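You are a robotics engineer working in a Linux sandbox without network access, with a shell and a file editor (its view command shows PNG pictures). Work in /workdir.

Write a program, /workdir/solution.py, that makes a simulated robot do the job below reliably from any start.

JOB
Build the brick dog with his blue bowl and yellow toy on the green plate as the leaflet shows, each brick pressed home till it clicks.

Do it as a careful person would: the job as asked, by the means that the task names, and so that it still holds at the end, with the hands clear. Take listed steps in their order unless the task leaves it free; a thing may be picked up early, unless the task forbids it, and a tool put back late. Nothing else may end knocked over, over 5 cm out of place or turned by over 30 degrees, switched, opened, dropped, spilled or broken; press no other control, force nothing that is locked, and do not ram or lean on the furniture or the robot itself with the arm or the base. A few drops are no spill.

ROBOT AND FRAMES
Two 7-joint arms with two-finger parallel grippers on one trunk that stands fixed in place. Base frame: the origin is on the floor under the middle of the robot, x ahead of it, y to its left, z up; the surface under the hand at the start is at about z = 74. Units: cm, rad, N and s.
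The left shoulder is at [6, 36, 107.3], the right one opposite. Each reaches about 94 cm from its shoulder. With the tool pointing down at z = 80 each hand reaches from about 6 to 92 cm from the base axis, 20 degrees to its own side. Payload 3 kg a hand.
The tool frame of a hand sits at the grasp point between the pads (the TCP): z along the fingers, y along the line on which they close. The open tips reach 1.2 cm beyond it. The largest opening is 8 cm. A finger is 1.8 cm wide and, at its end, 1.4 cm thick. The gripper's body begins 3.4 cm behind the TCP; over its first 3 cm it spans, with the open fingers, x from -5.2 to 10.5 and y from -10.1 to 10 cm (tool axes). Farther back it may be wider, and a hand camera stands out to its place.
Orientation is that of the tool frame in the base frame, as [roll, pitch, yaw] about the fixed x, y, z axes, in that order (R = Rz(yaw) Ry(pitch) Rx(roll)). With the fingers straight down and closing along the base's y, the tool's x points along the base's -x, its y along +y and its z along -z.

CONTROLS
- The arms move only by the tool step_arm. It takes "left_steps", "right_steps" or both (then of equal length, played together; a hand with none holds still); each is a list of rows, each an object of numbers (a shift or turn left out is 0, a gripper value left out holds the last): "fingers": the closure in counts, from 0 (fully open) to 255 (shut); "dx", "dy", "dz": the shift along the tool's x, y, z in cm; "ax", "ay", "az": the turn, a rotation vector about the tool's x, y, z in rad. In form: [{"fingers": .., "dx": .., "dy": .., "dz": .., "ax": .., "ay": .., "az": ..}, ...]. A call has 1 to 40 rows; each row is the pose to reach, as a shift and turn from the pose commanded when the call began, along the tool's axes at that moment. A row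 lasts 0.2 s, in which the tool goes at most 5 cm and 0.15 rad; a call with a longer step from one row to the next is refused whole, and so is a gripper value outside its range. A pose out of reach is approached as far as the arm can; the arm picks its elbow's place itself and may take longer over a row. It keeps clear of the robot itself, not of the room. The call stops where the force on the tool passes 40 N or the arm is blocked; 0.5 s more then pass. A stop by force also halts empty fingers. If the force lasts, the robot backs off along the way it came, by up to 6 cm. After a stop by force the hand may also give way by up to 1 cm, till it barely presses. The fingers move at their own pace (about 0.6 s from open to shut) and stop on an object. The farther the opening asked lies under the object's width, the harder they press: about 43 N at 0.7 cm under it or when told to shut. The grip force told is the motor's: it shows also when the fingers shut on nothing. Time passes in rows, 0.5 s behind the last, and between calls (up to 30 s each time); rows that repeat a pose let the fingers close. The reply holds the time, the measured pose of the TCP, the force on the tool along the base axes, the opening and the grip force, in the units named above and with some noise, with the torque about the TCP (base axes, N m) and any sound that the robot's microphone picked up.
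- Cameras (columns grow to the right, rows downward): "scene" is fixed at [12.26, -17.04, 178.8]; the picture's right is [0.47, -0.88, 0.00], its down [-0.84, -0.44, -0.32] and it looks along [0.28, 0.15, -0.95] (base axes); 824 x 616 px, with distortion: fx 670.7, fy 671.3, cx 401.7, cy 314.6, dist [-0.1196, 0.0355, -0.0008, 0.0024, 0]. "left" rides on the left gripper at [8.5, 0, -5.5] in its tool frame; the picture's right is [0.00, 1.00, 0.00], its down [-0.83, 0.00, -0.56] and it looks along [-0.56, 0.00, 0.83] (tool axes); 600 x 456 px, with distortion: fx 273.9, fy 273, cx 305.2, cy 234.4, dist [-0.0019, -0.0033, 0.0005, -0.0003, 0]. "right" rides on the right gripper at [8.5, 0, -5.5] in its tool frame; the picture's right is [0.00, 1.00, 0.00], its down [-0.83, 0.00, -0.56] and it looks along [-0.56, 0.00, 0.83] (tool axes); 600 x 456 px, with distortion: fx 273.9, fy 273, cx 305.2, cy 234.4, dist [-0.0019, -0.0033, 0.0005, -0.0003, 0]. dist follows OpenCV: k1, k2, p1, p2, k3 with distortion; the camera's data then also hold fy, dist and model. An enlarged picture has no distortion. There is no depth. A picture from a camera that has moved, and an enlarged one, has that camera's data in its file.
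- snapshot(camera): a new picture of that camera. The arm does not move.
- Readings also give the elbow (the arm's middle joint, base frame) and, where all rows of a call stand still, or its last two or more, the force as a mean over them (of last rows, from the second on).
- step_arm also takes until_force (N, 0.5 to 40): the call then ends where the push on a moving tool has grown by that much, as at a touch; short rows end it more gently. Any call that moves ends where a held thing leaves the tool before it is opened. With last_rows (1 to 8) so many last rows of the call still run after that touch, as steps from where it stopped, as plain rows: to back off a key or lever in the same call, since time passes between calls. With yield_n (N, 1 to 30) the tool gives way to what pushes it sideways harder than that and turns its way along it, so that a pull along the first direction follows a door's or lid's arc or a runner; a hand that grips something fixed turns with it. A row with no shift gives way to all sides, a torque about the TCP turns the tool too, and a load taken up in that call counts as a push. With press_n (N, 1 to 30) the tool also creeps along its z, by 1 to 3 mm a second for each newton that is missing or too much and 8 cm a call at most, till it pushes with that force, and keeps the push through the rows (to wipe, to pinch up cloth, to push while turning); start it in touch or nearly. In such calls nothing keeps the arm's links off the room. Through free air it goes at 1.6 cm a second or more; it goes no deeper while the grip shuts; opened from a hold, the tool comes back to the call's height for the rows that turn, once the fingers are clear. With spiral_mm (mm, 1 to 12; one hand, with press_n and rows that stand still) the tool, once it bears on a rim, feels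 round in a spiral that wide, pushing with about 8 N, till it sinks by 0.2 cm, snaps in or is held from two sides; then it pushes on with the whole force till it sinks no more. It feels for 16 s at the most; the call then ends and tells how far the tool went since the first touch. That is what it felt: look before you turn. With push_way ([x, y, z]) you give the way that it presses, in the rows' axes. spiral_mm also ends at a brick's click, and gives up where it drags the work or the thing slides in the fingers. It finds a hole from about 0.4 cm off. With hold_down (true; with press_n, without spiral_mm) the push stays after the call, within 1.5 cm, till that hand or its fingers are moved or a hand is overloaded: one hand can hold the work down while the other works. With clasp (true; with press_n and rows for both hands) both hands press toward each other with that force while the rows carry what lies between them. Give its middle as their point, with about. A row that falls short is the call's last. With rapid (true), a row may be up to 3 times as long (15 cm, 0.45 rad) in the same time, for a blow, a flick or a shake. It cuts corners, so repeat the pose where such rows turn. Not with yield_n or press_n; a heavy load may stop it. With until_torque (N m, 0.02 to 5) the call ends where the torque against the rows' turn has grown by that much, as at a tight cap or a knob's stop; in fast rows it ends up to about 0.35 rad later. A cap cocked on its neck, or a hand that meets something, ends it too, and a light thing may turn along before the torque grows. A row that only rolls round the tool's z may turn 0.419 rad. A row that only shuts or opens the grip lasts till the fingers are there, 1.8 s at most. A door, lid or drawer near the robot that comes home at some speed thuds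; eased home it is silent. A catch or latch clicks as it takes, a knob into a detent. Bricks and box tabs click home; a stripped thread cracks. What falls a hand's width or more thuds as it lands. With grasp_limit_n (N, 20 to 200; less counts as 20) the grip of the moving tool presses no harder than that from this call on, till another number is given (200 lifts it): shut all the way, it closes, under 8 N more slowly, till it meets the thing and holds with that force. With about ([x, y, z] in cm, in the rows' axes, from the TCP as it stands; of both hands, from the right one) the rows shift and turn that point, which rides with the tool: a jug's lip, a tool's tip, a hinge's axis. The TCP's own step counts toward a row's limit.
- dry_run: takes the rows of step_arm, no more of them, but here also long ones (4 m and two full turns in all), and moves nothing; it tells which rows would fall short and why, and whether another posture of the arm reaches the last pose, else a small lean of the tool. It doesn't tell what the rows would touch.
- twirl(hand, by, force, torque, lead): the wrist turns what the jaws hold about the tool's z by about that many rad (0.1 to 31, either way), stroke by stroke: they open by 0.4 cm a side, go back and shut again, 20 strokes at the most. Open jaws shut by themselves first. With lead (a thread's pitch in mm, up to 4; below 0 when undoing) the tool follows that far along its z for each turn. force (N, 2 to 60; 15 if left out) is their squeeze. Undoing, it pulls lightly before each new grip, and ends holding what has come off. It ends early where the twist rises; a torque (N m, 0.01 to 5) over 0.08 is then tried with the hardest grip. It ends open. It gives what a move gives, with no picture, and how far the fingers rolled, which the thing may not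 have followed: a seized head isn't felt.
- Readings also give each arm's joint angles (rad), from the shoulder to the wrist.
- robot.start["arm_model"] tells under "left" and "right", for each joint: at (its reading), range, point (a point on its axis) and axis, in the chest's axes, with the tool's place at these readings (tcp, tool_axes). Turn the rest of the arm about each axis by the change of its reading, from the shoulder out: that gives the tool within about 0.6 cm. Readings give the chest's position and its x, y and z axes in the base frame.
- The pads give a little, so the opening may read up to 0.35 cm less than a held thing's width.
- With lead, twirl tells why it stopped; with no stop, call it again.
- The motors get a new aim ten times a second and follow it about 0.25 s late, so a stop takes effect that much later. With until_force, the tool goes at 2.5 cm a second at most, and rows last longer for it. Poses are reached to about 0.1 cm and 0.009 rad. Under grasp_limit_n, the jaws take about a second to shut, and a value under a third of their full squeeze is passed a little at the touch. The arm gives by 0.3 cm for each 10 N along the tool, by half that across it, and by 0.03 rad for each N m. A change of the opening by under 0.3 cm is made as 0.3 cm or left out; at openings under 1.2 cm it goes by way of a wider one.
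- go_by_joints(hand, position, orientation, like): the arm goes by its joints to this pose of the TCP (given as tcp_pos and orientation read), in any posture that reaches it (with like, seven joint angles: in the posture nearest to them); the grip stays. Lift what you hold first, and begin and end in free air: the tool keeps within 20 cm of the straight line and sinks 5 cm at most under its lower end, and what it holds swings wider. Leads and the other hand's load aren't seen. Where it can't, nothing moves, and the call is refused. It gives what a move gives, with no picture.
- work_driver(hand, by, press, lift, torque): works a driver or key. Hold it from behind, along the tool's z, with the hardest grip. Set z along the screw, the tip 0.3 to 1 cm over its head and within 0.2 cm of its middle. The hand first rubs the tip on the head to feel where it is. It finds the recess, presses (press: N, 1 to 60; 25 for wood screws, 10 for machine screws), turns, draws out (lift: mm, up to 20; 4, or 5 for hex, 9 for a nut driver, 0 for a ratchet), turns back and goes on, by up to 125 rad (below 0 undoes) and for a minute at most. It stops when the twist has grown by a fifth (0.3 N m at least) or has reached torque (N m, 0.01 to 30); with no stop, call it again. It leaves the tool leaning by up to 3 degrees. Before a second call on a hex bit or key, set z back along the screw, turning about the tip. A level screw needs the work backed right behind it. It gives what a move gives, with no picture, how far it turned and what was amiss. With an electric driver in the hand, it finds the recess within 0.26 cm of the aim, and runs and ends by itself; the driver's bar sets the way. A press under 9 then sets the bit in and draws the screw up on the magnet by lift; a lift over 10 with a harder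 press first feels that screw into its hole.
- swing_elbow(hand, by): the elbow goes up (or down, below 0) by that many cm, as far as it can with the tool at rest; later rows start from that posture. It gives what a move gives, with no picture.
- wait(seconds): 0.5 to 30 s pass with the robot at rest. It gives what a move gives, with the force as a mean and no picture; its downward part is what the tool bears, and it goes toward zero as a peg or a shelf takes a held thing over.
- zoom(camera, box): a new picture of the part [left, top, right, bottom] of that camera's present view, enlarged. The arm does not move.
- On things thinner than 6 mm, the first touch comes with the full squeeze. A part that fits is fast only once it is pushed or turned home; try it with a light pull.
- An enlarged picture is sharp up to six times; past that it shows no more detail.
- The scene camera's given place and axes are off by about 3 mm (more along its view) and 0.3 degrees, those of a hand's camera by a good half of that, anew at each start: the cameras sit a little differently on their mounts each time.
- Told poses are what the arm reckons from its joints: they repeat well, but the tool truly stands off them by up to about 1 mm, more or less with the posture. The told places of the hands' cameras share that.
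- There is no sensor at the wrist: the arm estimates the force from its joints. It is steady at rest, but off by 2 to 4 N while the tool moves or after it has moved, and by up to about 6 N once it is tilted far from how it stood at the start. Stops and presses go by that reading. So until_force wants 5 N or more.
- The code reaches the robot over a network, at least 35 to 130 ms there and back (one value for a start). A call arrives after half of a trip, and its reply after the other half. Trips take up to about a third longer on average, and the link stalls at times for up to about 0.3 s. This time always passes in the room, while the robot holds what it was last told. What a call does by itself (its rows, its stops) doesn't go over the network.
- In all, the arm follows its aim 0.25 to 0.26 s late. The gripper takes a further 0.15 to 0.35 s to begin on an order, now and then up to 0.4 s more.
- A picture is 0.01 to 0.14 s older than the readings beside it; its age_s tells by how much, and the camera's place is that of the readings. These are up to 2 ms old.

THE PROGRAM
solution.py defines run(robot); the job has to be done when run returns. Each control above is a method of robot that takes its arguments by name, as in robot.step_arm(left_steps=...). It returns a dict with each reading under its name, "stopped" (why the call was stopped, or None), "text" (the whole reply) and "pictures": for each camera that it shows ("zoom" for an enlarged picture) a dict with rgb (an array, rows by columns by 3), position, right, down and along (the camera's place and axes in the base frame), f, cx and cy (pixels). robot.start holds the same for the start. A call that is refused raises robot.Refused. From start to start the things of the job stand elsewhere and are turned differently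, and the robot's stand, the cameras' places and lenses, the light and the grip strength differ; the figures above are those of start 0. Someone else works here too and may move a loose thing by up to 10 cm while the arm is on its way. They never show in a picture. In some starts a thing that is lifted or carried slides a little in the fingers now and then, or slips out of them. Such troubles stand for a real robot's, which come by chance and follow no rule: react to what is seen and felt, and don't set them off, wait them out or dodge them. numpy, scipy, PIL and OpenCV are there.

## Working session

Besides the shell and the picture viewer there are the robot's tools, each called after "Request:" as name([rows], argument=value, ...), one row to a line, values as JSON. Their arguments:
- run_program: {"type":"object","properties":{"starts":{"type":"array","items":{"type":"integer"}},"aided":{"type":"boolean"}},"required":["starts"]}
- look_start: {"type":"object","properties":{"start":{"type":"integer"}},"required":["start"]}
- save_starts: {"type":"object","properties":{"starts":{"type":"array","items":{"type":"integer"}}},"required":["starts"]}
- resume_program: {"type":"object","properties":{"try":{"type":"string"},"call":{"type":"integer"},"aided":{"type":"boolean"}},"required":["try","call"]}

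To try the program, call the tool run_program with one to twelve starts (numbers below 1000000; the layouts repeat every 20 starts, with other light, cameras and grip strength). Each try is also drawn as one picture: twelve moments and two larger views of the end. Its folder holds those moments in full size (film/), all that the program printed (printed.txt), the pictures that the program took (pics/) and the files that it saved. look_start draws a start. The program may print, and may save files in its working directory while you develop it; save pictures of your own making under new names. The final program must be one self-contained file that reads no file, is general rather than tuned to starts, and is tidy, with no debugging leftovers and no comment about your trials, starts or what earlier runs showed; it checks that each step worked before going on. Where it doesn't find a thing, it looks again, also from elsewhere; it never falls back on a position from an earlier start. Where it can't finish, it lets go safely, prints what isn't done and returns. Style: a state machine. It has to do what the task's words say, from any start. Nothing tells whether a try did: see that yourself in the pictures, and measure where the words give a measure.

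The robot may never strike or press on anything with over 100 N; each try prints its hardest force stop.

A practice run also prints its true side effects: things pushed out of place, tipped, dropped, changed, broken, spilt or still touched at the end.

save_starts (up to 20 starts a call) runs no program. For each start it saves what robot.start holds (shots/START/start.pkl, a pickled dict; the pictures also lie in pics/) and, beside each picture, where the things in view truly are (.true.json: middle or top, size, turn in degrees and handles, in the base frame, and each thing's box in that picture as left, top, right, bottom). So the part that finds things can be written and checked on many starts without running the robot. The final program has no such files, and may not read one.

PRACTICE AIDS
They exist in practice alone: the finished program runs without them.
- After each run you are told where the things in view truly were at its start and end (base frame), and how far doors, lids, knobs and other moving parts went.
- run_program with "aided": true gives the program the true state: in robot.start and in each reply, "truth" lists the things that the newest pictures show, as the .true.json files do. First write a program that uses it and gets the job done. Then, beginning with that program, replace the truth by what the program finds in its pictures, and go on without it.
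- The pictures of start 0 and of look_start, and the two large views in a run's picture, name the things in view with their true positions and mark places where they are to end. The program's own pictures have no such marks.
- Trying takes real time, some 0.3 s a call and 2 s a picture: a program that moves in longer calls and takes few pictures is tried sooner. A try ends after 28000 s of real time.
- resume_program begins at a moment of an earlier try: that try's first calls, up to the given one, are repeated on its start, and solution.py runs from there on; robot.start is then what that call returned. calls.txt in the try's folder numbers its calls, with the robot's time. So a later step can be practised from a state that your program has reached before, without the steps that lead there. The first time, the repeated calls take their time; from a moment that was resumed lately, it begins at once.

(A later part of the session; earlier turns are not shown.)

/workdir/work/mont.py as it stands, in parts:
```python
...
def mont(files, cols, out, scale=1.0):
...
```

```bash
cd /workdir; cat src/a_base.py src/b_shape.py
```

```text
"""Builds the brick dog, his bowl and his toy on the green plate.

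Lengths are in cm, angles in rad, forces in N. Poses are 4x4 matrices.
"""
from collections import namedtuple
from functools import lru_cache

import cv2
import numpy as np
from scipy.ndimage import distance_transform_edt
from scipy.spatial.transform import Rotation

# ---------------------------------------------------------------- the kit and the leaflet

PITCH = 1.6
BRICK, PLATE = 1.92, 0.64
PLAY = 0.04
STUD_HEIGHT, STUD_RADIUS, HOLE_RADIUS = 0.425, 0.47, 0.289

# A kind of part: its studs along the dog, its studs across him and its height.
Kind = namedtuple("Kind", "colour along across height")
# A part in the model: its first column and row on the plate, and the height of its underside.
Step = namedtuple("Step", "kind column row level")

BASE = Step(Kind("green", 12, 6, PLATE), 0, 0, 0.0)
STEPS = (
    Step(Kind("white", 2, 2, BRICK), 1, 2, PLATE),
    Step(Kind("white", 2, 2, BRICK), 7, 2, PLATE),
    Step(Kind("yellow", 2, 2, BRICK), 10, 0, PLATE),
    Step(Kind("blue", 2, 2, BRICK), 10, 4, PLATE),
    Step(Kind("orange", 2, 2, PLATE), 10, 4, PLATE + BRICK),
    Step(Kind("brown", 8, 2, PLATE), 1, 2, PLATE + BRICK),
    Step(Kind("brown", 4, 2, BRICK), 1, 2, 2 * PLATE + BRICK),
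    Step(Kind("white", 2, 2, BRICK), 5, 2, 2 * PLATE + BRICK),
    Step(Kind("brown", 2, 2, BRICK), 7, 2, 2 * PLATE + BRICK),
    Step(Kind("black", 2, 2, PLATE), 3, 2, 2 * PLATE + 2 * BRICK),
    Step(Kind("red", 2, 2, PLATE), 7, 2, 2 * PLATE + 2 * BRICK),
    Step(Kind("brown", 1, 2, BRICK), 1, 2, 2 * PLATE + 2 * BRICK),
    Step(Kind("beige", 3, 2, BRICK), 7, 2, 3 * PLATE + 2 * BRICK),
    Step(Kind("white", 1, 2, PLATE), 1, 2, 2 * PLATE + 3 * BRICK),
    Step(Kind("black", 1, 2, PLATE), 9, 2, 3 * PLATE + 3 * BRICK),
    Step(Kind("brown", 2, 2, BRICK), 7, 2, 3 * PLATE + 3 * BRICK),
    Step(Kind("black", 1, 2, BRICK), 7, 2, 3 * PLATE + 4 * BRICK),
)
KINDS = tuple(dict.fromkeys(step.kind for step in STEPS))


def name_of(kind):
    small, large = sorted((kind.along, kind.across))
    return f"{kind.colour} {small}x{large} {'brick' if kind.height == BRICK else 'plate'}"


def size_of(kind):
    return np.array([kind.along * PITCH - PLAY, kind.across * PITCH - PLAY, kind.height])


def seat_of(step):
    """The middle of the part's underside, from the middle of the green plate's underside."""
    return np.array([(step.column + (step.kind.along - BASE.kind.along) / 2) * PITCH,
                     (step.row + (step.kind.across - BASE.kind.across) / 2) * PITCH, step.level])


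# ---------------------------------------------------------------- poses

def pose_of(position=(0, 0, 0), turn=(0, 0, 0)):
    pose = np.eye(4)
    pose[:3, :3] = Rotation.from_rotvec(turn).as_matrix()
    pose[:3, 3] = position
    return pose


def flat_pose(x, y, z, yaw):
    return pose_of((x, y, z), (0, 0, yaw))


def inverse(pose):
    result = np.eye(4)
    result[:3, :3] = pose[:3, :3].T
    result[:3, 3] = -pose[:3, :3].T @ pose[:3, 3]
    return result


def apply(pose, points):
    return np.asarray(points) @ pose[:3, :3].T + pose[:3, 3]


def offset(origin, pose):
    """The shift and the turn that lead from one pose to another, in the axes of the first."""
    relative = inverse(origin) @ pose
    return np.r_[relative[:3, 3], Rotation.from_matrix(relative[:3, :3]).as_rotvec()]


def moved(pose, change):
    return pose @ pose_of(change[:3], change[3:])


def shifted(pose, shift):
    return pose_of(shift) @ pose


def yaw_of(pose):
    return float(np.arctan2(pose[1, 0], pose[0, 0]))


def wrap(angle, period=2 * np.pi):
    return (angle + period / 2) % period - period / 2


def corners_of(low, high):
    return np.array([[x, y, z] for x in (low[0], high[0]) for y in (low[1], high[1])
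                     for z in (low[2], high[2])], float)


# ---------------------------------------------------------------- shapes

def circle(count):
    angles = (np.arange(count) + 0.5) * 2 * np.pi / count
    return np.c_[np.cos(angles), np.sin(angles), np.zeros(count)]


class Shape:
    """Parts joined to one body, with points along the edges that a camera can see."""

    BOX, HOLE, RING = range(3)

    def __init__(self, parts):
        self.kinds = [kind for kind, _ in parts]
        self.boxes, studs, samples = [], [], []
        for index, (kind, seat) in enumerate(parts):
            size = size_of(kind) - [0, 0, PLAY]
            low = np.asarray(seat) - size * [0.5, 0.5, 0] + [0, 0, PLAY]
            self.boxes.append((low, low + size))
            own = np.array([[(i - (kind.along - 1) / 2) * PITCH, (j - (kind.across - 1) / 2) * PITCH, kind.height]
                            for i in range(kind.along) for j in range(kind.across)]) + seat
            studs.append(own)
            for points, tangents, sort in [*self._box_edges(low, size), *self._stud_edges(own)]:
                samples.append(np.c_[points, tangents, np.tile((index, sort), (len(points), 1))])
        self.studs = np.concatenate(studs)
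        samples = np.concatenate(samples)
        self.points, self.tangents = samples[:, :3], samples[:, 3:6]
        self.owner, self.sort = samples[:, 6].astype(int), samples[:, 7].astype(int)
        tops = self.studs[:, None] + circle(8) * STUD_RADIUS + [0, 0, STUD_HEIGHT - 0.02]
        self.outline = np.concatenate([*(corners_of(*box) for box in self.boxes), tops.reshape(-1, 3)])

    @classmethod
    def _box_edges(cls, low, size):
        for axis, way in enumerate(np.eye(3)):
            count = max(3, int(size[axis] / 0.16))
            run = np.outer((np.arange(count) + 0.5) / count * size[axis], way)
            for corner in np.unique(corners_of(low, low + size * (1 - way)), axis=0):
                yield corner + run, np.tile(way, (count, 1)), cls.BOX

    @classmethod
    def _stud_edges(cls, studs):
        spokes = circle(14)
        tangents = np.tile(np.cross([0, 0, 1], spokes), (len(studs), 1))
        for radius, rounding, sort in ((HOLE_RADIUS, 0, cls.HOLE), (STUD_RADIUS, 0.015, cls.RING)):
            points = studs[:, None] + spokes * radius + [0, 0, STUD_HEIGHT - rounding]
            yield points.reshape(-1, 3), tangents, sort

    def hides(self, points, eye):
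        """Which of the points the body hides from the eye; all in the body's frame."""
        rays = eye - points
        rays[np.abs(rays) < 1e-9] = 1e-9
        hidden = np.zeros(len(points), bool)
        for low, high in self.boxes:
            a, b = (low + 0.008 - points) / rays, (high - 0.008 - points) / rays
            hidden |= np.maximum(np.minimum(a, b).max(1), 0) < np.minimum(np.maximum(a, b).min(1), 1)
        left = np.flatnonzero(~hidden)
        start, ray = points[left, None], rays[left, None]
        a = (self.studs[:, 2] - start[..., 2]) / ray[..., 2]
        b = a + (STUD_HEIGHT - 0.02) / ray[..., 2]
        first, last = np.maximum(np.minimum(a, b), 0), np.minimum(np.maximum(a, b), 1)
        to_stud = self.studs[:, :2] - start[..., :2]
        nearest = np.clip((to_stud * ray[..., :2]).sum(-1) / (ray[..., :2] ** 2).sum(-1), first, last)
        miss = np.linalg.norm(to_stud - nearest[..., None] * ray[..., :2], axis=-1)
        hidden[left] = ((first < last) & (miss < STUD_RADIUS)).any(1)
        return hidden


@lru_cache(maxsize=None)
def part_shape(kind):
    return Shape([(kind, np.zeros(3))])


@lru_cache(maxsize=None)
def model_shape(count):
    """The green plate with the first so many parts on it."""
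    return Shape([(step.kind, seat_of(step)) for step in (BASE, *STEPS[:count])])


def finger_boxes(opening):
    """The pads and the links above them, as boxes in the tool's frame."""
    half = opening / 2
    for side in (-1, 1):
        yield corners_of((-1.0, side * (half - 0.12), -0.6), (0.95, side * (half + 1.6), 1.22))
        yield corners_of((-1.05, side * (half + 0.6), -1.6), (1.05, side * (half + 2.1), 0.0))
        yield corners_of((-1.15, side * (half + 0.4), -3.4), (1.15, side * (half + 2.8), -1.2))
```

```bash
cd /workdir; cat src/c_view.py src/d_find.py
```

```text
# ---------------------------------------------------------------- pictures

class View:
    """A picture without distortion, with the pose of its camera and a mask of what is not to be used."""

    def __init__(self, picture, correction=np.eye(4)):
        rgb = np.ascontiguousarray(picture["rgb"])
        self.focal, self.middle = float(picture["f"]), np.array([picture["cx"], picture["cy"]], float)
        if picture.get("dist") is not None:
            ideal = np.array([[self.focal, 0, self.middle[0]], [0, self.focal, self.middle[1]], [0, 0, 1]])
            lens = ideal.copy()
            lens[1, 1] = picture.get("fy", self.focal)
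            maps = cv2.initUndistortRectifyMap(lens, np.asarray(picture["dist"], float), None, ideal,
                                               rgb.shape[1::-1], cv2.CV_32FC1)
            rgb = cv2.remap(rgb, *maps, cv2.INTER_LINEAR, borderMode=cv2.BORDER_REPLICATE)
        self.rgb = rgb
        self.size = np.array(rgb.shape[1::-1])
        self.told = camera_pose(picture)
        self.pose = self.told @ correction
        self.tool = None
        self.blocked = np.zeros(rgb.shape[:2], np.uint8)
        self.smooth = cv2.GaussianBlur(rgb.astype(np.float32), (0, 0), 0.9)

    @property
    def eye(self):
        return self.pose[:3, 3]

    def project(self, points):
        local = apply(inverse(self.pose), points)
        return self.middle + self.focal * local[..., :2] / np.maximum(local[..., 2:], 0.5)

    def on_level(self, pixels, z):
        """Where the rays through these pixels meet a level plane."""
        flat = (np.asarray(pixels, float) - self.middle) / self.focal
        rays = np.concatenate([flat, np.ones_like(flat[..., :1])], -1) @ self.pose[:3, :3].T
        return self.eye + rays * (z - self.eye[2]) / np.minimum(rays[..., 2:], -0.02)

    def scale_at(self, point):
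        """Pixels to a centimetre at that point."""
        return self.focal / max(1.0, apply(inverse(self.pose), point)[2])

    def silhouette(self, points, grow=0):
        mask = np.zeros_like(self.blocked)
        hull = cv2.convexHull(np.clip(self.project(points), -9000, 9000).astype(np.float32))
        hull = np.round(hull * 8).astype(np.int32)
        cv2.fillConvexPoly(mask, hull, 1, shift=3)
        if grow:
            cv2.polylines(mask, [hull], True, 1, 2 * grow + 1, shift=3)
        return mask

    def block(self, points, grow=2):
        self.blocked |= self.silhouette(points, grow)

    def shows(self, pixels, margin=3):
        inside = ((pixels >= margin) & (pixels < self.size - 1 - margin)).all(-1)
        columns, rows = np.moveaxis(np.clip(np.round(pixels), 0, self.size - 1).astype(int), -1, 0)
        return inside & (self.blocked[rows, columns] == 0)

    def sample(self, image, pixels):
        return cv2.remap(image, pixels.astype(np.float32), None, cv2.INTER_LINEAR, borderMode=cv2.BORDER_REPLICATE)


def camera_pose(picture):
    pose = np.eye(4)
    axes = np.column_stack([picture["right"], picture["down"], picture["along"]])
    pose[:3, :3] = Rotation.from_matrix(axes).as_matrix()
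    pose[:3, 3] = picture["position"]
    return pose


# ---------------------------------------------------------------- fitting a shape to the edges in pictures

Fit = namedtuple("Fit", "pose support count information")


class Edges:
    """The edge points of a shape that one view shows."""

    def __init__(self, view, shape, pose, owners=None, most=1500):
        self.view = view
        chosen = np.flatnonzero(view.shows(view.project(apply(pose, shape.points))))
        if owners is not None:
            chosen = chosen[np.isin(shape.owner[chosen], owners)]
        chosen = chosen[~shape.hides(shape.points[chosen], apply(inverse(pose), view.eye))]
        if len(chosen) > most:
            chosen = chosen[np.linspace(0, len(chosen) - 1, most).astype(int)]
        self.points, self.tangents = shape.points[chosen], shape.tangents[chosen]
        self.owner, self.sort = shape.owner[chosen], shape.sort[chosen]
        self.scale = view.scale_at(apply(pose, self.points.mean(0))) if len(chosen) else 1.0

    def project(self, pose):
        """The points in the picture and the normals of their edges."""
        pixels = self.view.project(apply(pose, self.points))
        way = self.view.project(apply(pose, self.points + 0.01 * self.tangents)) - pixels
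        way /= np.maximum(np.linalg.norm(way, axis=1, keepdims=True), 1e-9)
        return pixels, way[:, ::-1] * [1, -1]

    def slopes(self, pixels, normals, reach):
        """How steeply the colour changes along each normal, from -reach to reach pixels, and the grain there."""
        steps = np.arange(-reach - 1, reach + 2)
        profile = self.view.sample(self.view.smooth, pixels[:, None] + steps[:, None] * normals[:, None])
        return np.linalg.norm(profile[:, 2:] - profile[:, :-2], axis=-1), 2.0 + 0.02 * profile[:, 1:-1].mean(-1)

    def match(self, pixels, normals, width):
        """For each point the distance to the likeliest edge within about that width, and its strength."""
        reach = int(np.ceil(2.2 * width)) + 1
        slopes, grain = self.slopes(pixels, normals, reach)
        steps = np.arange(-reach + 1, reach)
        inner = slopes[:, 1:-1]
        peaks = inner / grain[:, 1:-1] * ((inner >= slopes[:, :-2]) & (inner > slopes[:, 2:]))
        best = (np.sqrt(peaks) * np.exp(-0.5 * (steps / width) ** 2)).argmax(1)
        rows = np.arange(len(best))
        before, at, after = (slopes[rows, best + k] for k in range(3))
        between = np.clip(0.5 * (before - after) / np.minimum(before - 2 * at + after, -1e-6), -0.5, 0.5)
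        strength = peaks[rows, best]
        return steps[best] + between, np.clip((strength - 0.8) / 2.5, 0, 1)

    def jacobian(self, pose, pixels, normals):
        return np.column_stack([
            ((self.view.project(apply(moved(pose, 1e-4 * unit), self.points)) - pixels) * normals).sum(1) / 1e-4
            for unit in np.eye(6)])

    def agreement(self, pose):
        """For each point, from 0 to 1, how plainly the picture has an edge there."""
        tolerance = max(1.0, 0.035 * self.scale)
        miss, strength = self.match(*self.project(pose), 1.5 * tolerance)
        return strength * np.exp(-0.5 * (miss / tolerance) ** 2)


def fit_edges(views, shape, guess, spread, reach=0.25, prior=None):
    """Moves the shape from the guess till its edges lie on those in the views.

    spread: how far the pose may stand off the prior (the guess by default), along and about its own axes.
    """
    pose, prior = guess, guess if prior is None else prior
    stiffness = np.diag(1 / np.square(spread))
    information, sets = np.zeros((6, 6)), []
    for round_, width in enumerate(np.geomspace(reach, 0.025, 8)):
        if round_ in (0, 4):
            sets = [edges for edges in (Edges(view, shape, pose) for view in views) if len(edges.points) > 10]
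        if not sets:
            return Fit(guess, 0.0, 0, information)
        slopes, misses, strengths, widths = [], [], [], []
        for edges in sets:
            pixels, normals = edges.project(pose)
            in_pixels = max(1.2, width * edges.scale)
            miss, strength = edges.match(pixels, normals, in_pixels)
            slopes.append(edges.jacobian(pose, pixels, normals))
            misses.append(miss)
            strengths.append(strength)
            widths.append(np.full(len(miss), in_pixels))
        slopes, misses, strengths, widths = map(np.concatenate, (slopes, misses, strengths, widths))
        away, change = offset(prior, pose), np.zeros(6)
        for _ in range(4):
            weights = strengths / (1 + ((misses - slopes @ change) / (0.5 * widths)) ** 2) ** 2 / widths ** 2 / 4
            information = slopes.T @ (slopes * weights[:, None])
            change = np.linalg.solve(information + stiffness, slopes.T @ (weights * misses) - stiffness @ away)
        pose = moved(pose, change)
    agreement = np.concatenate([edges.agreement(pose) for edges in sets])
    return Fit(pose, float(agreement.mean()), len(agreement), information)


# ---------------------------------------------------------------- colours

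# Each colour against the table's, in logarithms: red over green, blue over green, brightness. A colour is given
# as it looks in full light, in the shade and with a sheen on it.
COLOURS = {
    "white": [(0.21, -0.13, 0.4), (0.21, -0.13, -0.3)],
    "black": [(0.21, -0.11, -2.3), (0.12, -0.06, -1.4)],
    "beige": [(0.3, -0.38, 0.3), (0.36, -0.52, -0.5)],
    "yellow": [(0.55, -1.4, -0.2), (0.68, -1.75, -1.0), (0.45, -0.9, 0.1)],
    "orange": [(0.95, -1.15, -0.35), (1.25, -1.35, -1.0), (0.7, -0.7, 0.05)],
    "brown": [(0.8, -0.65, -1.1), (0.68, -0.42, -1.9), (0.5, -0.33, -0.85)],
    "red": [(2.05, -0.23, -1.2), (1.4, -0.2, -1.7), (1.2, -0.18, -0.5)],
    "blue": [(-0.7, 0.78, -0.9), (-0.35, 0.8, -1.7), (-0.3, 0.4, -0.4)],
    "green": [(-1.05, -0.95, -1.0), (-0.6, -0.65, -1.8), (-0.35, -0.4, -0.4)],
}
COLOUR_NAMES = list(COLOURS)
COLOUR_WEIGHTS = np.float32([1.0, 1.0, 0.22])


def colour_distances(tints):
    """For each tint, how far it lies from each of the colours."""
    return np.stack([np.min([np.square((tints - np.float32(look)) * COLOUR_WEIGHTS).sum(-1) for look in looks], 0)
                     for looks in COLOURS.values()], -1) ** 0.5


class Tints:
    """A view's pixels against the table's colour: which show bare table, and the colours of the others."""

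    def __init__(self, view, table_tint=None):
        self.view = view
        tone = np.log(view.smooth + 8)
        tints = np.dstack([tone[..., 0] - tone[..., 1], tone[..., 2] - tone[..., 1], tone.mean(-1)])
        red, blue, light = np.moveaxis(tints, -1, 0)
        likely = (view.blocked == 0) & (light > 3.9) & (blue - red > 0.11) & (blue - red < 0.7) & (blue > -0.08)
        if table_tint is not None:
            likely &= np.hypot(red - table_tint[0], blue - table_tint[1]) < 0.1
        if likely.mean() > 0.02:
            table_tint = np.median(tints[likely], 0)
        self.table_tint = (-0.2, 0.08, 4.9) if table_tint is None else table_tint
        tints -= np.float32(self.table_tint)
        apart = np.hypot(red, blue)
        light -= self._smoothed(light, (apart < 0.07) & (light > -1.2) & (view.blocked == 0))
        self.tints = tints
        shadow = (light < -0.15) & (light > -1.0) & (apart < 0.11 - 0.14 * light)
        self.bare = ((apart < 0.115) & (light > -1.0) | shadow) & (view.blocked == 0)
        self.filled = cv2.morphologyEx((~self.bare & (view.blocked == 0)).astype(np.uint8), cv2.MORPH_OPEN,
                                       np.ones((3, 3), np.uint8)) > 0
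        self.labels = np.full(view.blocked.shape, -1, np.int8)
        self.labels[self.filled] = colour_distances(tints[self.filled]).argmin(-1)

    @staticmethod
    def _smoothed(values, known):
        small = [cv2.resize(np.float32(layer), None, fx=0.125, fy=0.125, interpolation=cv2.INTER_AREA)
                 for layer in (values * known, known)]
        total, weight = (cv2.GaussianBlur(layer, (0, 0), 3) + 0.02 * cv2.GaussianBlur(layer, (0, 0), 12)
                         for layer in small)
        return cv2.resize(total / (weight + 1e-4), values.shape[::-1])

    def of(self, colour):
        return self.labels == COLOUR_NAMES.index(colour)

    def blobs(self, scale):
        """Masks of the things in view: first each connected patch whole, with it its pieces by colour."""
        count, labels, stats, _ = cv2.connectedComponentsWithStats(self.filled.astype(np.uint8), connectivity=4)
        for index in range(1, count):
            if stats[index, cv2.CC_STAT_AREA] > 1.5 * scale ** 2:
                whole = filled_in(labels == index)
                yield whole, self._pieces(whole, scale)

    def _pieces(self, whole, scale):
        size = max(3, int(0.45 * scale)) | 1
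        present = [index for index in np.unique(self.labels[whole]) if index >= 0]
        votes = np.array([cv2.blur(np.float32((self.labels == index) & whole), (size, size)) for index in present])
        winner = np.where(whole, votes.argmax(0), -1)
        seeds = np.zeros(whole.shape, np.int32)
        for index in range(len(present)):
            core = cv2.erode(np.uint8(winner == index), np.ones((size, size), np.uint8))
            count, labels, stats, _ = cv2.connectedComponentsWithStats(core)
            for piece in range(1, count):
                if stats[piece, cv2.CC_STAT_AREA] > 0.9 * scale ** 2:
                    seeds[cv2.dilate(np.uint8(labels == piece), np.ones((size, size), np.uint8)) > 0] = seeds.max() + 1
        if seeds.max() < 2:
            return []
        nearest = seeds[tuple(distance_transform_edt(seeds == 0, return_distances=False, return_indices=True))]
        return [whole & (nearest == index) for index in range(1, seeds.max() + 1)]

    def colour_costs(self, mask):
        """How far the middle tint under the mask lies from each colour."""
        tint = np.median(self.tints[mask], 0)
        return dict(zip(COLOUR_NAMES, colour_distances(tint)))


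def filled_in(mask):
    contours, _ = cv2.findContours(mask.astype(np.uint8), cv2.RETR_EXTERNAL, cv2.CHAIN_APPROX_SIMPLE)
    return cv2.drawContours(np.zeros(mask.shape, np.uint8), contours, -1, 1, cv2.FILLED) > 0


def pixels_of(mask):
    return np.argwhere(mask)[:, ::-1].astype(float)


# ---------------------------------------------------------------- loose parts

class Thing:
    """Something that lies on the table: a part of a known kind, or, with no kind, a lump to keep clear of."""

    def __init__(self, kind, pose, outline, score=0.0):
        self.kind, self.pose, self.outline, self.score = kind, pose, outline, score

    @property
    def centre(self):
        return (self.outline.min(0) + self.outline.max(0)) / 2

    @property
    def upright(self):
        return self.kind is not None and self.pose[2, 2] > 0.97


def part_at(kind, pose, score=1.0):
    return Thing(kind, pose, apply(pose, part_shape(kind).outline), score)


def rests_of(kind):
    """The ways a part can lie on a level surface through the origin, each with its period in yaw."""
    period = np.pi / 2 if kind.along == kind.across else np.pi
    ways = [((0, 0, 0), period), ((np.pi, 0, 0), period), ((np.pi / 2, 0, 0), 2 * np.pi)]
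    if kind.along != kind.across:
        ways.append(((0, np.pi / 2, 0), 2 * np.pi))
    for turn, period in ways:
        points = apply(pose_of(turn=turn), np.r_[part_shape(kind).outline, [[0, 0, 0]]])
        low, high = points.min(0), points.max(0)
        yield pose_of((-(low[0] + high[0]) / 2, -(low[1] + high[1]) / 2, -low[2]), turn), period


def match_outline(view, mask, outline, period, level):
    """The level pose in which the outline best covers the mask, and how far it then is off, in cm."""
    ways = circle(32)[:, :2]
    hull = cv2.convexHull(np.float32(pixels_of(mask)))[:, 0]
    reaches = (hull @ ways.T).max(0) + 0.5
    yaws = np.arange(0, period, np.radians(3))
    turned = np.einsum("aij,nj->ani", Rotation.from_rotvec(np.outer(yaws, [0, 0, 1])).as_matrix(), outline)
    half_height = outline[:, 2].max() / 2
    middles = np.tile(view.on_level(hull.mean(0), level + half_height), (len(yaws), 1))
    for _ in range(3):
        places = middles - [0, 0, half_height]
        misses = reaches - (view.project(turned + places[:, None]) @ ways.T).max(1)
        shifts = 2 * misses @ ways / len(ways)
        middles = view.on_level(view.project(middles) + shifts, level + half_height)
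    errors = np.abs(misses - shifts @ ways.T).mean(1) / view.scale_at(middles[0])
    best = errors.argmin()
    return flat_pose(*middles[best, :2], level, yaws[best]), errors[best]


def overlap(mask, other):
    return (mask & other).sum() / max(1, (mask | other).sum())


def recognise(tints, mask, level, kinds=KINDS):
    """The part that best explains the mask, or None."""
    view = tints.view
    costs = tints.colour_costs(mask)
    least = min(costs.values())
    guesses = []
    for kind in kinds:
        if costs[kind.colour] < least + 0.25:
            for index, (rest, period) in enumerate(rests_of(kind)):
                pose, error = match_outline(view, mask, apply(rest, part_shape(kind).outline), period, level)
                handicap = 0.5 * (costs[kind.colour] - least) + (0.04 if index else 0)
                guesses.append((error + 0.5 * handicap, handicap, kind, pose @ rest))
    guesses.sort(key=lambda guess: guess[0])
    best = None
    for error, handicap, kind, pose in guesses[:4]:
        if error > min(0.45, guesses[0][0] + 0.12):
            break
        shape = part_shape(kind)
        upward = np.abs(pose[2, :3])
        fit = fit_edges([view], shape, pose, np.r_[0.4 - 0.25 * upward, 0.004 + 0.15 * upward], reach=0.15)
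        covered = overlap(mask, view.silhouette(apply(fit.pose, shape.outline)) > 0)
        score = covered + 0.5 * fit.support - 0.5 - handicap
        if best is None or score > best.score:
            best = part_at(kind, fit.pose, score)
    return best if best is not None and best.score > 0.55 else None


def lump_of(view, mask, level):
    """Room enough for whatever the mask shows, if it is no higher than a brick."""
    hull = cv2.convexHull(np.float32(pixels_of(mask)))[:, 0]
    foot = view.on_level(hull, level + 0.6)[:, :2]
    outline = np.concatenate([np.c_[foot, np.full(len(foot), z)] for z in (level, level + BRICK + STUD_HEIGHT)])
    return Thing(None, flat_pose(*foot.mean(0), level, 0), outline)


# ---------------------------------------------------------------- the table, the leaflet and the plate

class Plan:
    """What the views show of the table's top, on a grid in the base frame."""

    CELL, ORIGIN, SIZE = 0.25, np.array([10.0, -105.0]), (440, 800)

    def __init__(self, all_tints, level):
        cells = np.dstack(np.meshgrid(*(np.arange(n) for n in self.SIZE), indexing="ij"))
        self.places = np.dstack([self.ORIGIN + cells * self.CELL, np.full(self.SIZE, level)])
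        self.bare, self.white = np.zeros(self.SIZE, bool), np.zeros(self.SIZE, bool)
        for tints in all_tints:
            pixels = tints.view.project(self.places)
            seen = tints.view.shows(pixels)
            self.bare |= seen & (tints.view.sample(np.float32(tints.bare), pixels) > 0.5)
            self.white |= seen & (tints.view.sample(np.float32(tints.of("white")), pixels) > 0.5)
        self.bare = largest_patch(cv2.morphologyEx(np.uint8(self.bare), cv2.MORPH_OPEN, np.ones((5, 5), np.uint8)))

    def table(self):
        """The outline of the table."""
        return cv2.convexHull(np.float32(self.places[self.bare][:, :2]))[:, 0]

    def leaflet(self):
        """The pose of the middle of the leaflet's lower edge, with x pointing behind it, or None."""
        inside = np.zeros(self.SIZE, np.uint8)
        cv2.fillConvexPoly(inside, np.int32((self.table() - self.ORIGIN) / self.CELL)[:, ::-1], 1)
        inside = cv2.erode(inside, np.ones((21, 21), np.uint8)) > 0
        paper = largest_patch(self.white & ~self.bare & inside)
        rim = self.places[paper & (cv2.dilate(np.uint8(self.bare), np.ones((3, 3), np.uint8)) > 0)][:, :2]
        if len(rim) < 60:
            return None
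        best = (0,)
        for yaw in np.radians(np.arange(-55, 55, 0.5)):
            depth = rim @ [np.cos(yaw), np.sin(yaw)]
            counts = np.convolve(np.bincount(np.int32((depth - depth.min()) / 0.25)), np.ones(3), "same")
            best = max(best, (counts.max(), yaw, depth.min() + (counts.argmax() + 0.5) * 0.25))
        _, yaw, depth = best
        back, side = np.array([np.cos(yaw), np.sin(yaw)]), np.array([-np.sin(yaw), np.cos(yaw)])
        along = rim[np.abs(rim @ back - depth) < 0.8] @ side
        if np.ptp(along) < 25:
            return None
        return flat_pose(*(back * depth + side * (along.min() + along.max()) / 2), self.places[0, 0, 2], yaw)


def largest_patch(mask):
    count, labels, stats, _ = cv2.connectedComponentsWithStats(np.uint8(mask))
    return labels == 1 + stats[1:, cv2.CC_STAT_AREA].argmax() if count > 1 else np.zeros(mask.shape, bool)


LEAFLET = np.array([[x, y, z] for x, z in ((0, 0), (13.2, 26.6), (19.5, 26.6), (19.5, 0)) for y in (-21.2, 21.2)])
```

```bash
cd /workdir; cat work/dv.py work/lib0.py work/t3.py work/t2.py work/truth.py work/mont.py; cat solution.py; ls runs/005_start0 | head -50; cat shots/0/pics/*.true.json | head -c 1500
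```

```text
import glob,pickle,sys
_src=''.join(open(f).read() for f in sorted(glob.glob('/workdir/src/[a-y]_*.py')))
open('/workdir/work/_all.py','w').write(_src)
exec(compile(_src,'/workdir/work/_all.py','exec'),globals())
from mont import mont
np.set_printoptions(precision=3,suppress=True,linewidth=160)
def toolpose(r,h):
    T=np.eye(4);T[:3,:3]=Rotation.from_euler('xyz',r[h+'_orientation']).as_matrix();T[:3,3]=r[h+'_tcp_pos'];return T
def load(f,fingers=True):
    p,r=pickle.load(open(f,'rb')); v=View(p)
    h=min(('left','right'),key=lambda h:np.linalg.norm(np.array(r[h+'_tcp_pos'])-v.eye))
    v.tool=toolpose(r,h); v.hand=h; v.opening=r[h+'_opening']
    if fingers:
        for b in finger_boxes(v.opening): v.block(apply(v.tool,b))
    return v
def draw(v,items,k=1,gamma=0.7,blocked=True):
    im=(255*(v.rgb[...,::-1]/255.)**gamma).astype(np.uint8)
    im=cv2.resize(im,None,fx=k,fy=k,interpolation=cv2.INTER_CUBIC)
    if blocked:
        cs,_=cv2.findContours(cv2.resize(v.blocked,None,fx=k,fy=k,interpolation=cv2.INTER_NEAREST),cv2.RETR_LIST,cv2.CHAIN_APPROX_NONE); cv2.drawContours(im,cs,-1,(255,0,255),1)
    for shape,pose in items:
        e=Edges(v,shape,pose,most=4000)
        if not len(e.points): continue
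        px,_=e.project(pose); ag=e.agreement(pose)
        for p,a in zip(px,ag): cv2.circle(im,tuple(np.round(((p+.5)*k-.5)*8).astype(int)),8,(0,int(255*min(1,a*1.5)),int(255*min(1,2-2*a))),-1,cv2.LINE_AA,3)
    return im
import numpy as np, cv2, time, pickle
from scipy.spatial.transform import Rotation as Rot
def Rdown(yaw): return Rot.from_euler('xyz',[np.pi,0,np.pi+yaw]).as_matrix()
class Rig:
    def __init__(s,robot):
        s.robot=robot; s.r=robot.start; s.n=0
    def pose(s,h):
        return np.array(s.r[h+'_tcp_pos'],float), Rot.from_euler('xyz',s.r[h+'_orientation']).as_matrix()
    def show(s,h,tag=''):
        r=s.r
        extra=[l for l in r['text'].split('\n') if not l.startswith(('left','right','chest','t:'))]
        print(tag,'t',r['t'],r[h+'_tcp_pos'],r[h+'_orientation'],'F',r[h+'_wrist_force'],'T',r[h+'_wrist_torque'],'open',r[h+'_opening'],r[h+'_finger_force'],r['stopped'],extra)
    def step(s,h,rows,tag='',**kw):
        s.r=s.robot.step_arm(**{h+'_steps':rows},**kw); s.show(h,tag); return s.r
    def go(s,h,p1,R1=None,fingers=None,v=4,tag='go',hold=0,**kw):
        p0,R0=s.pose(h)
        if R1 is None: R1=R0
        d=R0.T@(np.array(p1)-p0); w=Rot.from_matrix(R0.T@R1).as_rotvec()
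        n=int(max(1,np.ceil(np.linalg.norm(d)/v),np.ceil(np.linalg.norm(w)/0.13)))
        out=[]
        for k in range(1,n+1):
            a=k/n
            row=dict(zip(['dx','dy','dz','ax','ay','az'],map(float,np.r_[d*a,w*a])))
            if fingers is not None: row['fingers']=fingers
            out.append(row)
        out+=[out[-1]]*hold
        return s.step(h,out,tag+str(np.round(p1,2)),**kw)
    def pic(s,h,box=None,name=''):
        if box is None: p=s.robot.snapshot(camera=h)['pictures'][h]
        else: p=s.robot.zoom(camera=h,box=box)['pictures']['zoom']
        s.n+=1
        pickle.dump((p,{k:v for k,v in s.r.items() if k!='pictures'}),open(f'p{s.n:03d}_{name}.pkl','wb'))
        cv2.imwrite(f'p{s.n:03d}_{name}.png',p['rgb'][...,::-1])
        return p
def fing(w): return int(round(255*(1-w/8)))
from dv import *
from truth import things
import time,collections
def tname(n):
    for a,b in (('two-by-eight','2x8'),('two-by-four','2x4'),('two-by-three','2x3'),('two-by-two','2x2'),('one-by-two','1x2'),('building ','')): n=n.replace(a,b)
    return n
ims=[];C=collections.Counter();E=[];SC=[]
for s in (1,2,4,7,9,10,12,14,16,19):
    V=[load(f) for f in sorted(glob.glob(f'../runs/007_start{s}/p*sv.pkl'))]
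    TT=[Tints(v) for v in V]
    tint={v.hand:t.table_tint for v,t in zip(V,TT)}
    P=Plan(TT,74);L=P.leaflet();tb=P.table()
    T=[t for t in things(s) if t['name']!='leaflet']
    t0=time.time()
    for f in sorted(glob.glob(f'../runs/007_start{s}/p*zm.pkl')):
        v=load(f); v.block(apply(L,LEAFLET),6)
        v.blocked|=1-v.silhouette(np.c_[tb,np.full(len(tb),74)])
        tt=Tints(v,tint[v.hand])
        for whole,pieces in tt.blobs(11):
            if not v.shows(pixels_of(cv2.dilate(np.uint8(whole),np.ones((5,5),np.uint8))),1).all(): continue
            if tt.of('green')[whole].mean()>.3: continue
            r=recognise(tt,whole,74); R=[(r,whole)]
            if (r is None or r.score<.75) and pieces: R=[(recognise(tt,m,74),m) for m in pieces]; C['split']+=1
            for r,m in R:
                c=v.on_level(pixels_of(m).mean(0),75)
                t=min(T,key=lambda t:np.linalg.norm(np.array(t['centre'][:2])-c[:2])); known=np.linalg.norm(np.array(t['centre'][:2])-c[:2])<1.5
                if r is None: res='none'
                elif not r.upright: res='tumbled'
                elif not known: res='unlisted'
                elif name_of(r.kind)!=tname(t['name']): res='wrong'
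                else:
                    res='ok';SC.append(r.score);E.append([*(r.pose[:2,3]-t['centre'][:2]),np.degrees(wrap(yaw_of(r.pose)-np.radians(t['yaw']),np.pi/2))])
                C[res]+=1
                if res not in('ok','unlisted'):
                    x,y=np.int32(pixels_of(m).mean(0))
                    im=v.rgb[...,::-1].copy();cs,_=cv2.findContours(np.uint8(m),cv2.RETR_LIST,cv2.CHAIN_APPROX_NONE); cv2.drawContours(im,cs,-1,(255,0,255),1)
                    o=cv2.resize(cv2.getRectSubPix(im,(110,110),(int(x),int(y))),None,fx=1.5,fy=1.5)
                    cv2.putText(o,res+(' %.2f'%r.score if r else ''),(2,12),0,.45,(0,255,255));cv2.putText(o,name_of(r.kind) if r else '',(2,158),0,.45,(0,255,255));ims.append(o)
    print(s,round(time.time()-t0,1),end='; ')
print(C,np.std(E,0),np.abs(E).max(0),np.percentile(SC,[0,2,10,50]))
mont(ims[:50],10,'m0.png')
from dv import *
from truth import things
import time
ims=[]
for s in (1,2,4,7,9,10,12,14,16,19):
    V=[load(f) for f in sorted(glob.glob(f'../runs/007_start{s}/p*sv.pkl'))]
    t=time.time();TT=[Tints(v) for v in V]
    P=Plan(TT,74);L=P.leaflet();tb=P.table()
    T=[t for t in things(s) if t['name']!='leaflet']
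    d=np.array([apply(inverse(L),x['centre'])[:2] for x in T]); d=d[np.abs(d[:,1])<24]
    print(s,[np.round(t.table_tint,2).tolist() for t in TT[:2]],'leaf',apply(L,[9.65,0,0])[:2],np.degrees(yaw_of(L)).round(1),'table',tb.min(0),tb.max(0),'nearest',np.sort(-d[:,0])[:3],round(time.time()-t,1))
    if s in (7,10):
        for v,tt in zip(V[::3],TT[::3]):
            im=v.rgb[...,::-1].copy(); im[tt.bare]=(im[tt.bare]*[1,1,0.3])
            for m in (v.silhouette(apply(L,LEAFLET)),v.blocked):
                cs,_=cv2.findContours(m,cv2.RETR_LIST,cv2.CHAIN_APPROX_NONE); cv2.drawContours(im,cs,-1,(255,0,255),1)
            ims.append(im)
mont(ims,2,'m0.png')
import json,numpy as np
def things(i):
    T={}
    for c in ['scene','left','right']:
        for t in json.load(open(f'/workdir/shots/{i}/pics/000_{c}.true.json'))['things']:
            T[(t['name'],tuple(t['centre']))]=t
    return list(T.values())
import cv2, numpy as np, sys
def mont(files, cols, out, scale=1.0):
    ims=[cv2.imread(f) if isinstance(f,str) else f for f in files]
    h=max(i.shape[0] for i in ims); w=max(i.shape[1] for i in ims)
    rows=(len(ims)+cols-1)//cols
    M=np.zeros((rows*h,cols*w,3),np.uint8)
    for k,i in enumerate(ims):
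        M[(k//cols)*h:(k//cols)*h+i.shape[0],(k%cols)*w:(k%cols)*w+i.shape[1]]=i
    if scale!=1: M=cv2.resize(M,None,fx=scale,fy=scale,interpolation=cv2.INTER_AREA if scale<1 else cv2.INTER_CUBIC)
    cv2.imwrite(out,M)
import numpy as np, cv2, time, pickle
from scipy.spatial.transform import Rotation as Rot
def Rdown(yaw): return Rot.from_euler('xyz',[np.pi,0,np.pi+yaw]).as_matrix()
class Rig:
    def __init__(s,robot):
        s.robot=robot; s.r=robot.start; s.n=0
    def pose(s,h):
        return np.array(s.r[h+'_tcp_pos'],float), Rot.from_euler('xyz',s.r[h+'_orientation']).as_matrix()
    def show(s,h,tag=''):
        r=s.r
        extra=[l for l in r['text'].split('\n') if not l.startswith(('left','right','chest','t:'))]
        print(tag,'t',r['t'],r[h+'_tcp_pos'],r[h+'_orientation'],'F',r[h+'_wrist_force'],'T',r[h+'_wrist_torque'],'open',r[h+'_opening'],r[h+'_finger_force'],r['stopped'],extra)
    def step(s,h,rows,tag='',**kw):
        s.r=s.robot.step_arm(**{h+'_steps':rows},**kw); s.show(h,tag); return s.r
    def go(s,h,p1,R1=None,fingers=None,v=4,tag='go',hold=0,**kw):
        p0,R0=s.pose(h)
        if R1 is None: R1=R0
        d=R0.T@(np.array(p1)-p0); w=Rot.from_matrix(R0.T@R1).as_rotvec()
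        n=int(max(1,np.ceil(np.linalg.norm(d)/v),np.ceil(np.linalg.norm(w)/0.13)))
        out=[]
        for k in range(1,n+1):
            a=k/n
            row=dict(zip(['dx','dy','dz','ax','ay','az'],map(float,np.r_[d*a,w*a])))
            if fingers is not None: row['fingers']=fingers
            out.append(row)
        out+=[out[-1]]*hold
        return s.step(h,out,tag+str(np.round(p1,2)),**kw)
    def pic(s,h,box=None,name=''):
        if box is None: p=s.robot.snapshot(camera=h)['pictures'][h]
        else: p=s.robot.zoom(camera=h,box=box)['pictures']['zoom']
        s.n+=1
        pickle.dump((p,{k:v for k,v in s.r.items() if k!='pictures'}),open(f'p{s.n:03d}_{name}.pkl','wb'))
        cv2.imwrite(f'p{s.n:03d}_{name}.png',p['rgb'][...,::-1])
        return p
def fing(w): return int(round(255*(1-w/8)))
def rows(g,h,p1,R1,n):
    p0,R0=g.pose(h)
    d=R0.T@(np.array(p1)-p0); w=Rot.from_matrix(R0.T@R1).as_rotvec()
    return [dict(zip(['dx','dy','dz','ax','ay','az'],map(float,np.r_[d*k/n,w*k/n]))) for k in range(1,n+1)]
def run(robot):
    g=Rig(robot)
    g.show=lambda *a:None
    for yl,yr in [(42,-54),(10,-22)]:
        g.r=robot.step_arm(left_steps=rows(g,'left',[38,yl,108],Rdown(0),12),right_steps=rows(g,'right',[38,yr,108],Rdown(0),12))
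        g.pic('left',None,'sv');g.pic('right',None,'sv')
        for h in ('left','right'):
            for x in (0,150,300):
                for y in (0,110):
                    g.pic(h,[x,y,x+300,y+228],'zm')
    g.pic('scene',None,'scene')
calls.txt
film
film.png
p001_0hover.pkl
p001_0hover.png
p002_0overfull.pkl
p002_0overfull.png
p003_0over.pkl
p003_0over.png
p004_0pressed.pkl
p004_0pressed.png
p005_0after.pkl
p005_0after.png
p006_1hover.pkl
p006_1hover.png
p007_1overfull.pkl
p007_1overfull.png
p008_1over.pkl
p008_1over.png
p009_1pressed.pkl
p009_1pressed.png
p010_1after.pkl
p010_1after.png
p011_2hover.pkl
p011_2hover.png
p012_2overfull.pkl
p012_2overfull.png
p013_2over.pkl
p013_2over.png
p014_2pressed.pkl
p014_2pressed.png
p015_2after.pkl
p015_2after.png
p016_3hover.pkl
p016_3hover.png
p017_3overfull.pkl
p017_3overfull.png
p018_3over.pkl
p018_3over.png
p019_3pressed.pkl
p019_3pressed.png
p020_3after.pkl
p020_3after.png
p021_4hover.pkl
p021_4hover.png
p022_4overfull.pkl
p022_4overfull.png
p023_4over.pkl
p023_4over.png
p024_4pressed.pkl
{"time_s": 0.0, "things": [{"name": "green base plate", "centre": [41.6, -19.8, 74.5], "size": [19.2, 9.6, 1.1], "yaw": 94.0, "tilt": 0, "foot_top_z": [74.0, 75.1]}, {"name": "white two-by-two brick", "centre": [30.9, -26.1, 75.2], "size": [3.2, 3.2, 2.3], "yaw": 114.0, "tilt": 0, "foot_top_z": [74.0, 76.3]}, {"name": "white two-by-two brick", "centre": [56.5, 4.5, 75.2], "size": [3.2, 3.2, 2.3], "yaw": -66.0, "tilt": 0, "foot_top_z": [74.0, 76.3], "box": [128, -4, 192, 55]}, {"name": "blue two-by-two brick", "centre": [35.7, -35.5, 75.2], "size": [3.2, 3.2, 2.3], "yaw": -54.0, "tilt": 0, "foot_top_z": [74.0, 76.3]}, {"name": "yellow two-by-two brick", "centre": [33.8, 7.5, 75.2], "size": [3.2, 3.2, 2.3], "yaw": 35.0, "tilt": 0, "foot_top_z":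 [74.0, 76.3]}, {"name": "brown two-by-eight building plate", "centre": [30.3, -14.6, 74.5], "size": [12.8, 3.2, 1.1], "yaw": -77.0, "tilt": 0, "foot_top_z": [74.0, 75.1]}, {"name": "orange two-by-two building plate", "centre": [46.5, 36.8, 74.5], "size": [3.2, 3.2, 1.1], "yaw": -29.0, "tilt": 0, "foot_top_z": [74.0, 75.1]}, {"name": "brown two-by-four brick", "centre": [52.7, -41.0, 75.2], "size": [6.4, 3.2, 2.3], "yaw": -22.0, "tilt": 0, "foot_top_z": [74.0, 76.3]}, {"name": "white two-by-two brick", "centre": [51.1, -16.7, 75.2], "size": [3.2, 3.2, 2.3], "yaw": 38.0, "tilt": 0, "foot_top_z": [74.0, 76.3]}, {"name": "brown two-by-two brick", "centre": [51.8, 28.8, 75.2], "size": [3.2, 3.2, 2.3], "yaw": -171.0, "tilt": 0, "foot_top_z": [
```

View /workdir/start0/pics/000_scene.png

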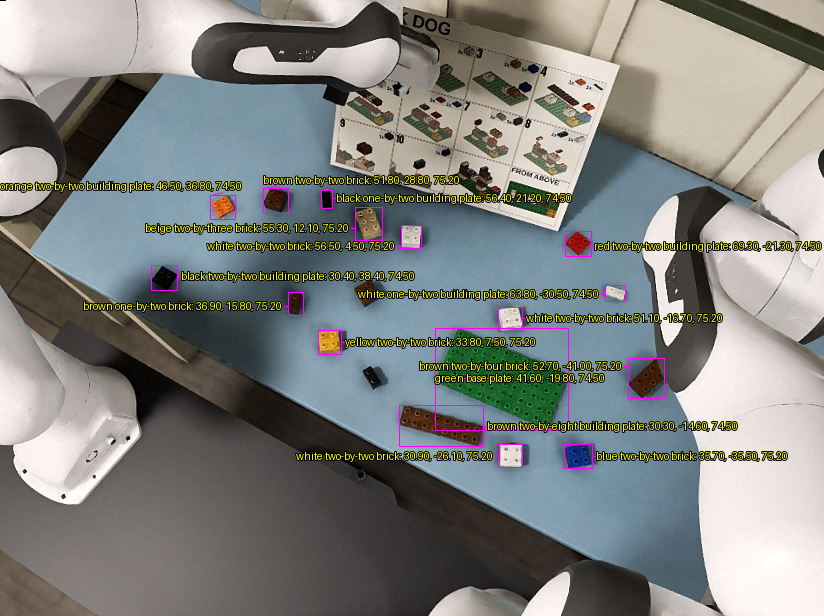

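```bash
cd /workdir/work; python -c "
from mont import mont
import glob
fs=[glob.glob('../runs/005_start0/p*_%s.png'%n)[0] for n in ('1hover','1overfull','1over','1pressed','1after','5over')]
mont(fs,3,'m0.png')"; grep -n "over\b\|pressed\|click" ../runs/005_start0/printed.txt | head -20; head -c 3000 ../runs/005_start0/printed.txt
```

```text
15:press t 34.5 [41.89, -26.1, 76.51] [-3.14, 0.002, -1.499] F [1.4, 1.3, 0.1] T [-0.1, 0.03, 0.11] open 3.07 43.2 stopped in row 3 (right hand): it sank and bears again, or is held from two sides; the commanded pose is now the measured one ['the right tool went since the first touch: [-0.17, 0.06, -0.42]', 'heard: click', 'stopped in row 3 (right hand): it sank and bears again, or is held from two sides; the commanded pose is now the measured one']
47:press t 103.5 [44.34, -11.38, 76.54] [3.135, 0.004, -1.536] F [-0.6, -0.6, 0.3] T [0.01, 0.0, 0.05] open 3.07 43.0 stopped in row 3 (right hand): it sank and bears again, or is held from two sides; the commanded pose is now the measured one ['the right tool went since the first touch: [0.12, 0.19, -0.29]', 'heard: click', 'stopped in row 3 (right hand): it sank and bears again, or is held from two sides; the commanded pose is now the measured one']
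179:press t 395.3 [41.48, -16.82, 81.15] [-3.121, -0.012, -1.52] F [1.6, 1.5, 2.9] T [-0.02, 0.3, 0.04] open 3.07 42.8 stopped in row 3 (right hand): it sank and bears again, or is held from two sides; the commanded pose is now the measured one ['the right tool went since the first touch: [0.19, -0.24, -0.08]', 'heard: click', 'stopped in row 3 (right hand): it sank and bears again, or is held from two sides; the commanded pose is now the measured one']
196:press t 423.1 [42.17, -27.28, 77.17] [3.091, -0.157, 1.627] F [1.5, 0.7, 4.4] T [0.1, 0.07, 0.24] open 3.07 42.9 stopped in row 3 (left hand): it sank and bears again, or is held from two sides; the commanded pose is now the measured one ['the left tool went since the first touch: [0.14, -0.2, -3.98]', 'heard: click, pop, pop', 'stopped in row 3 (left hand): it sank and bears again, or is held from two sides; the commanded pose is now the measured one']
212:press t 454.5 [41.51, -15.5, 81.05] [3.123, 0.005, 1.651] F [1.7, -0.8, 2.3] T [0.16, -0.02, 0.21] open 3.07 42.6 stopped in row 3 (left hand): it sank and bears again, or is held from two sides; the commanded pose is now the measured one ['the left tool went since the first touch: [0.21, 0.21, -0.84]', 'heard: click, click', 'stopped in row 3 (left hand): it sank and bears again, or is held from two sides; the commanded pose is now the measured one']
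go[ 42  45 100] t 2.6 [41.96, 44.97, 99.92] [-3.14, 0.002, 3.141] F [0.3, -1.7, -1.1] T [0.23, 0.02, 0.23] open 8.0 0.1 None []
go[ 42 -55 100] t 4.4 [41.99, -55.03, 100.04] [3.14, 0.002, -3.14] F [1.4, -1.0, 0.9] T [0.06, 0.36, 0.2] open 8.0 0.1 None []
===== 0 white 2 1.92
go[ 51.1 -16.7  92. ] t 7.9 [51.07, -16.77, 91.92] [-3.14, -0.002, -2.48] F [0.5, -1.5, 0.2] T [0.27, 0.2, 0.08] open 4.99 0.0 None []
go[ 51.1 -16.7  83. ] t 9.8 [51.13, -16.6, 82.99] [-3.138, -0.002, -2.48] F [1.2, -0.7, 0.8] T [0.11, 0.21, -0.01] open 4.99 0.0 None []
go[ 51.1  -16.7   76.35] t 11.3 [51.05, -16.77, 76.35] [3.135, -0.003, -2.48] F [-0.5, -0.6, 0.8] T [-0.06, 0.0, 0.05] open 4.99 0.0 None []
go[ 51.1  -16.7   75.85] t 12.0 [51.11, -16.68, 75.83] [-3.138, 0.003, -2.471] F [-0.4, -0.4, 0.5] T [0.02, 0.02, 0.12] open 4.99 0.1 None []
close t 14.1 [51.1, -16.65, 75.86] [-3.138, 0.003, -2.471] F [0.1, -0.8, 0.2] T [-0.01, 0.07, 0.08] open 3.07 42.3 None []
go[ 51.1 -16.7  92. ] t 15.7 [51.09, -16.72, 92.06] [-3.138, 0.0, -2.48] F [0.1, -2.3, -1.4] T [0.21, 0.07, 0.04] open 3.07 42.6 None []
go[ 42.   -26.16  92.  ] t 17.9 [42.06, -26.14, 91.89] [3.14, 0.005, -1.503] F [3.3, -0.6, -1.1] T [0.06, 0.39, 0.31] open 3.07 42.7 None []
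go[ 42.   -26.16  79.5 ] t 19.2 [41.93, -26.11, 79.57] [3.14, 0.003, -1.505] F [-0.8, -2.4, -0.6] T [0.32, -0.06, 0.09] open 3.07 43.0 None []
go[ 42.   -26.16  77.1 ] t 20.6 [42.06, -26.2, 77.08] [-3.14, -0.003, -1.496] F [1.0, -2.2, -0.1] T [0.23, 0.28, 0.17] open 3.07 43.1 None []
go[ 42.   -26.16  77.05] t 21.3 [42.06, -26.21, 77.09] [3.14, 0.002, -1.503] F [1.7, -2.3, 0.0] T [0.27, 0.2, 0.08] open 3.07 42.8 None []
seat z 76.5
press t 34.5 [41.89, -26.1, 76.51] [-3.14, 0.002, -1.499] F [1.4, 1.3, 0.1] T [-0.1, 0.03, 0.11] open 3.07 43.2 stopped in row 3 (right hand): it sank and bears again, or is held from two sides; the commanded pose is now the measured one ['the right tool went since the first touch: [-0.17, 0.06, -0.42]', 'heard: click', 'stopped in row 3 (right hand): it sank and bears again, or is held from two sides; the commanded pose is now the measured one']
open t 35.8 [41.89, -26.11, 76.51] [-3.14, 0.002, -1.499] F [1.0, 0.8, -0.2] T [-0.02, 0.08, 0.14] open 4.19 0.1 None []
go[ 42.   -26.16  83.5 ] t 36.8 [42.01, -26.17, 83.47] [-3.14, 0.002, -1.501] F [1.5, -0.1, -1.8] T [0.01, 0.41, 0.13] open 4.19 0.1 None []
go[ 42.   -26.16  92.  ] t 38.0 [42.03, -26.15, 91.97] [3.139, 0.0, -1.501] F [1.4, -0.6, -0.8] T [0.01, 0.37, 0.0] open 4.19 0.1 None []
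===== 1 white 2 1.92
go[ 30.9 -26.1  92. ] t 40.8 [30.92, -26.06, 91.95] [-3.138, 0.002, -2.726] F [1.3, 0.2, -1.2] T [0.04, 0.21, -0.01] open 4.99 0.1 None []
go[ 30.9 -26.1  83. ] t 42.0 [30.89, -26.09, 83.05] [-3.138, 0.0, -2.723] F [1.4, 0.4, 0.0] T [-0.14, 0.31, -0.02] open 4.99 0.1 None []
go[ 30.9  -26.1   76.35] t 43.4 [30.85, -26.11, 76.36] [3.137, 0.0, -2.723] F [0.8, -1.2, 0.5] T [0.09, 0.23, 0.1] open 4.99 0.0 None []
go[ 30.9  -26.1   75.85] t 44.2 [30.93, -26.05,
```

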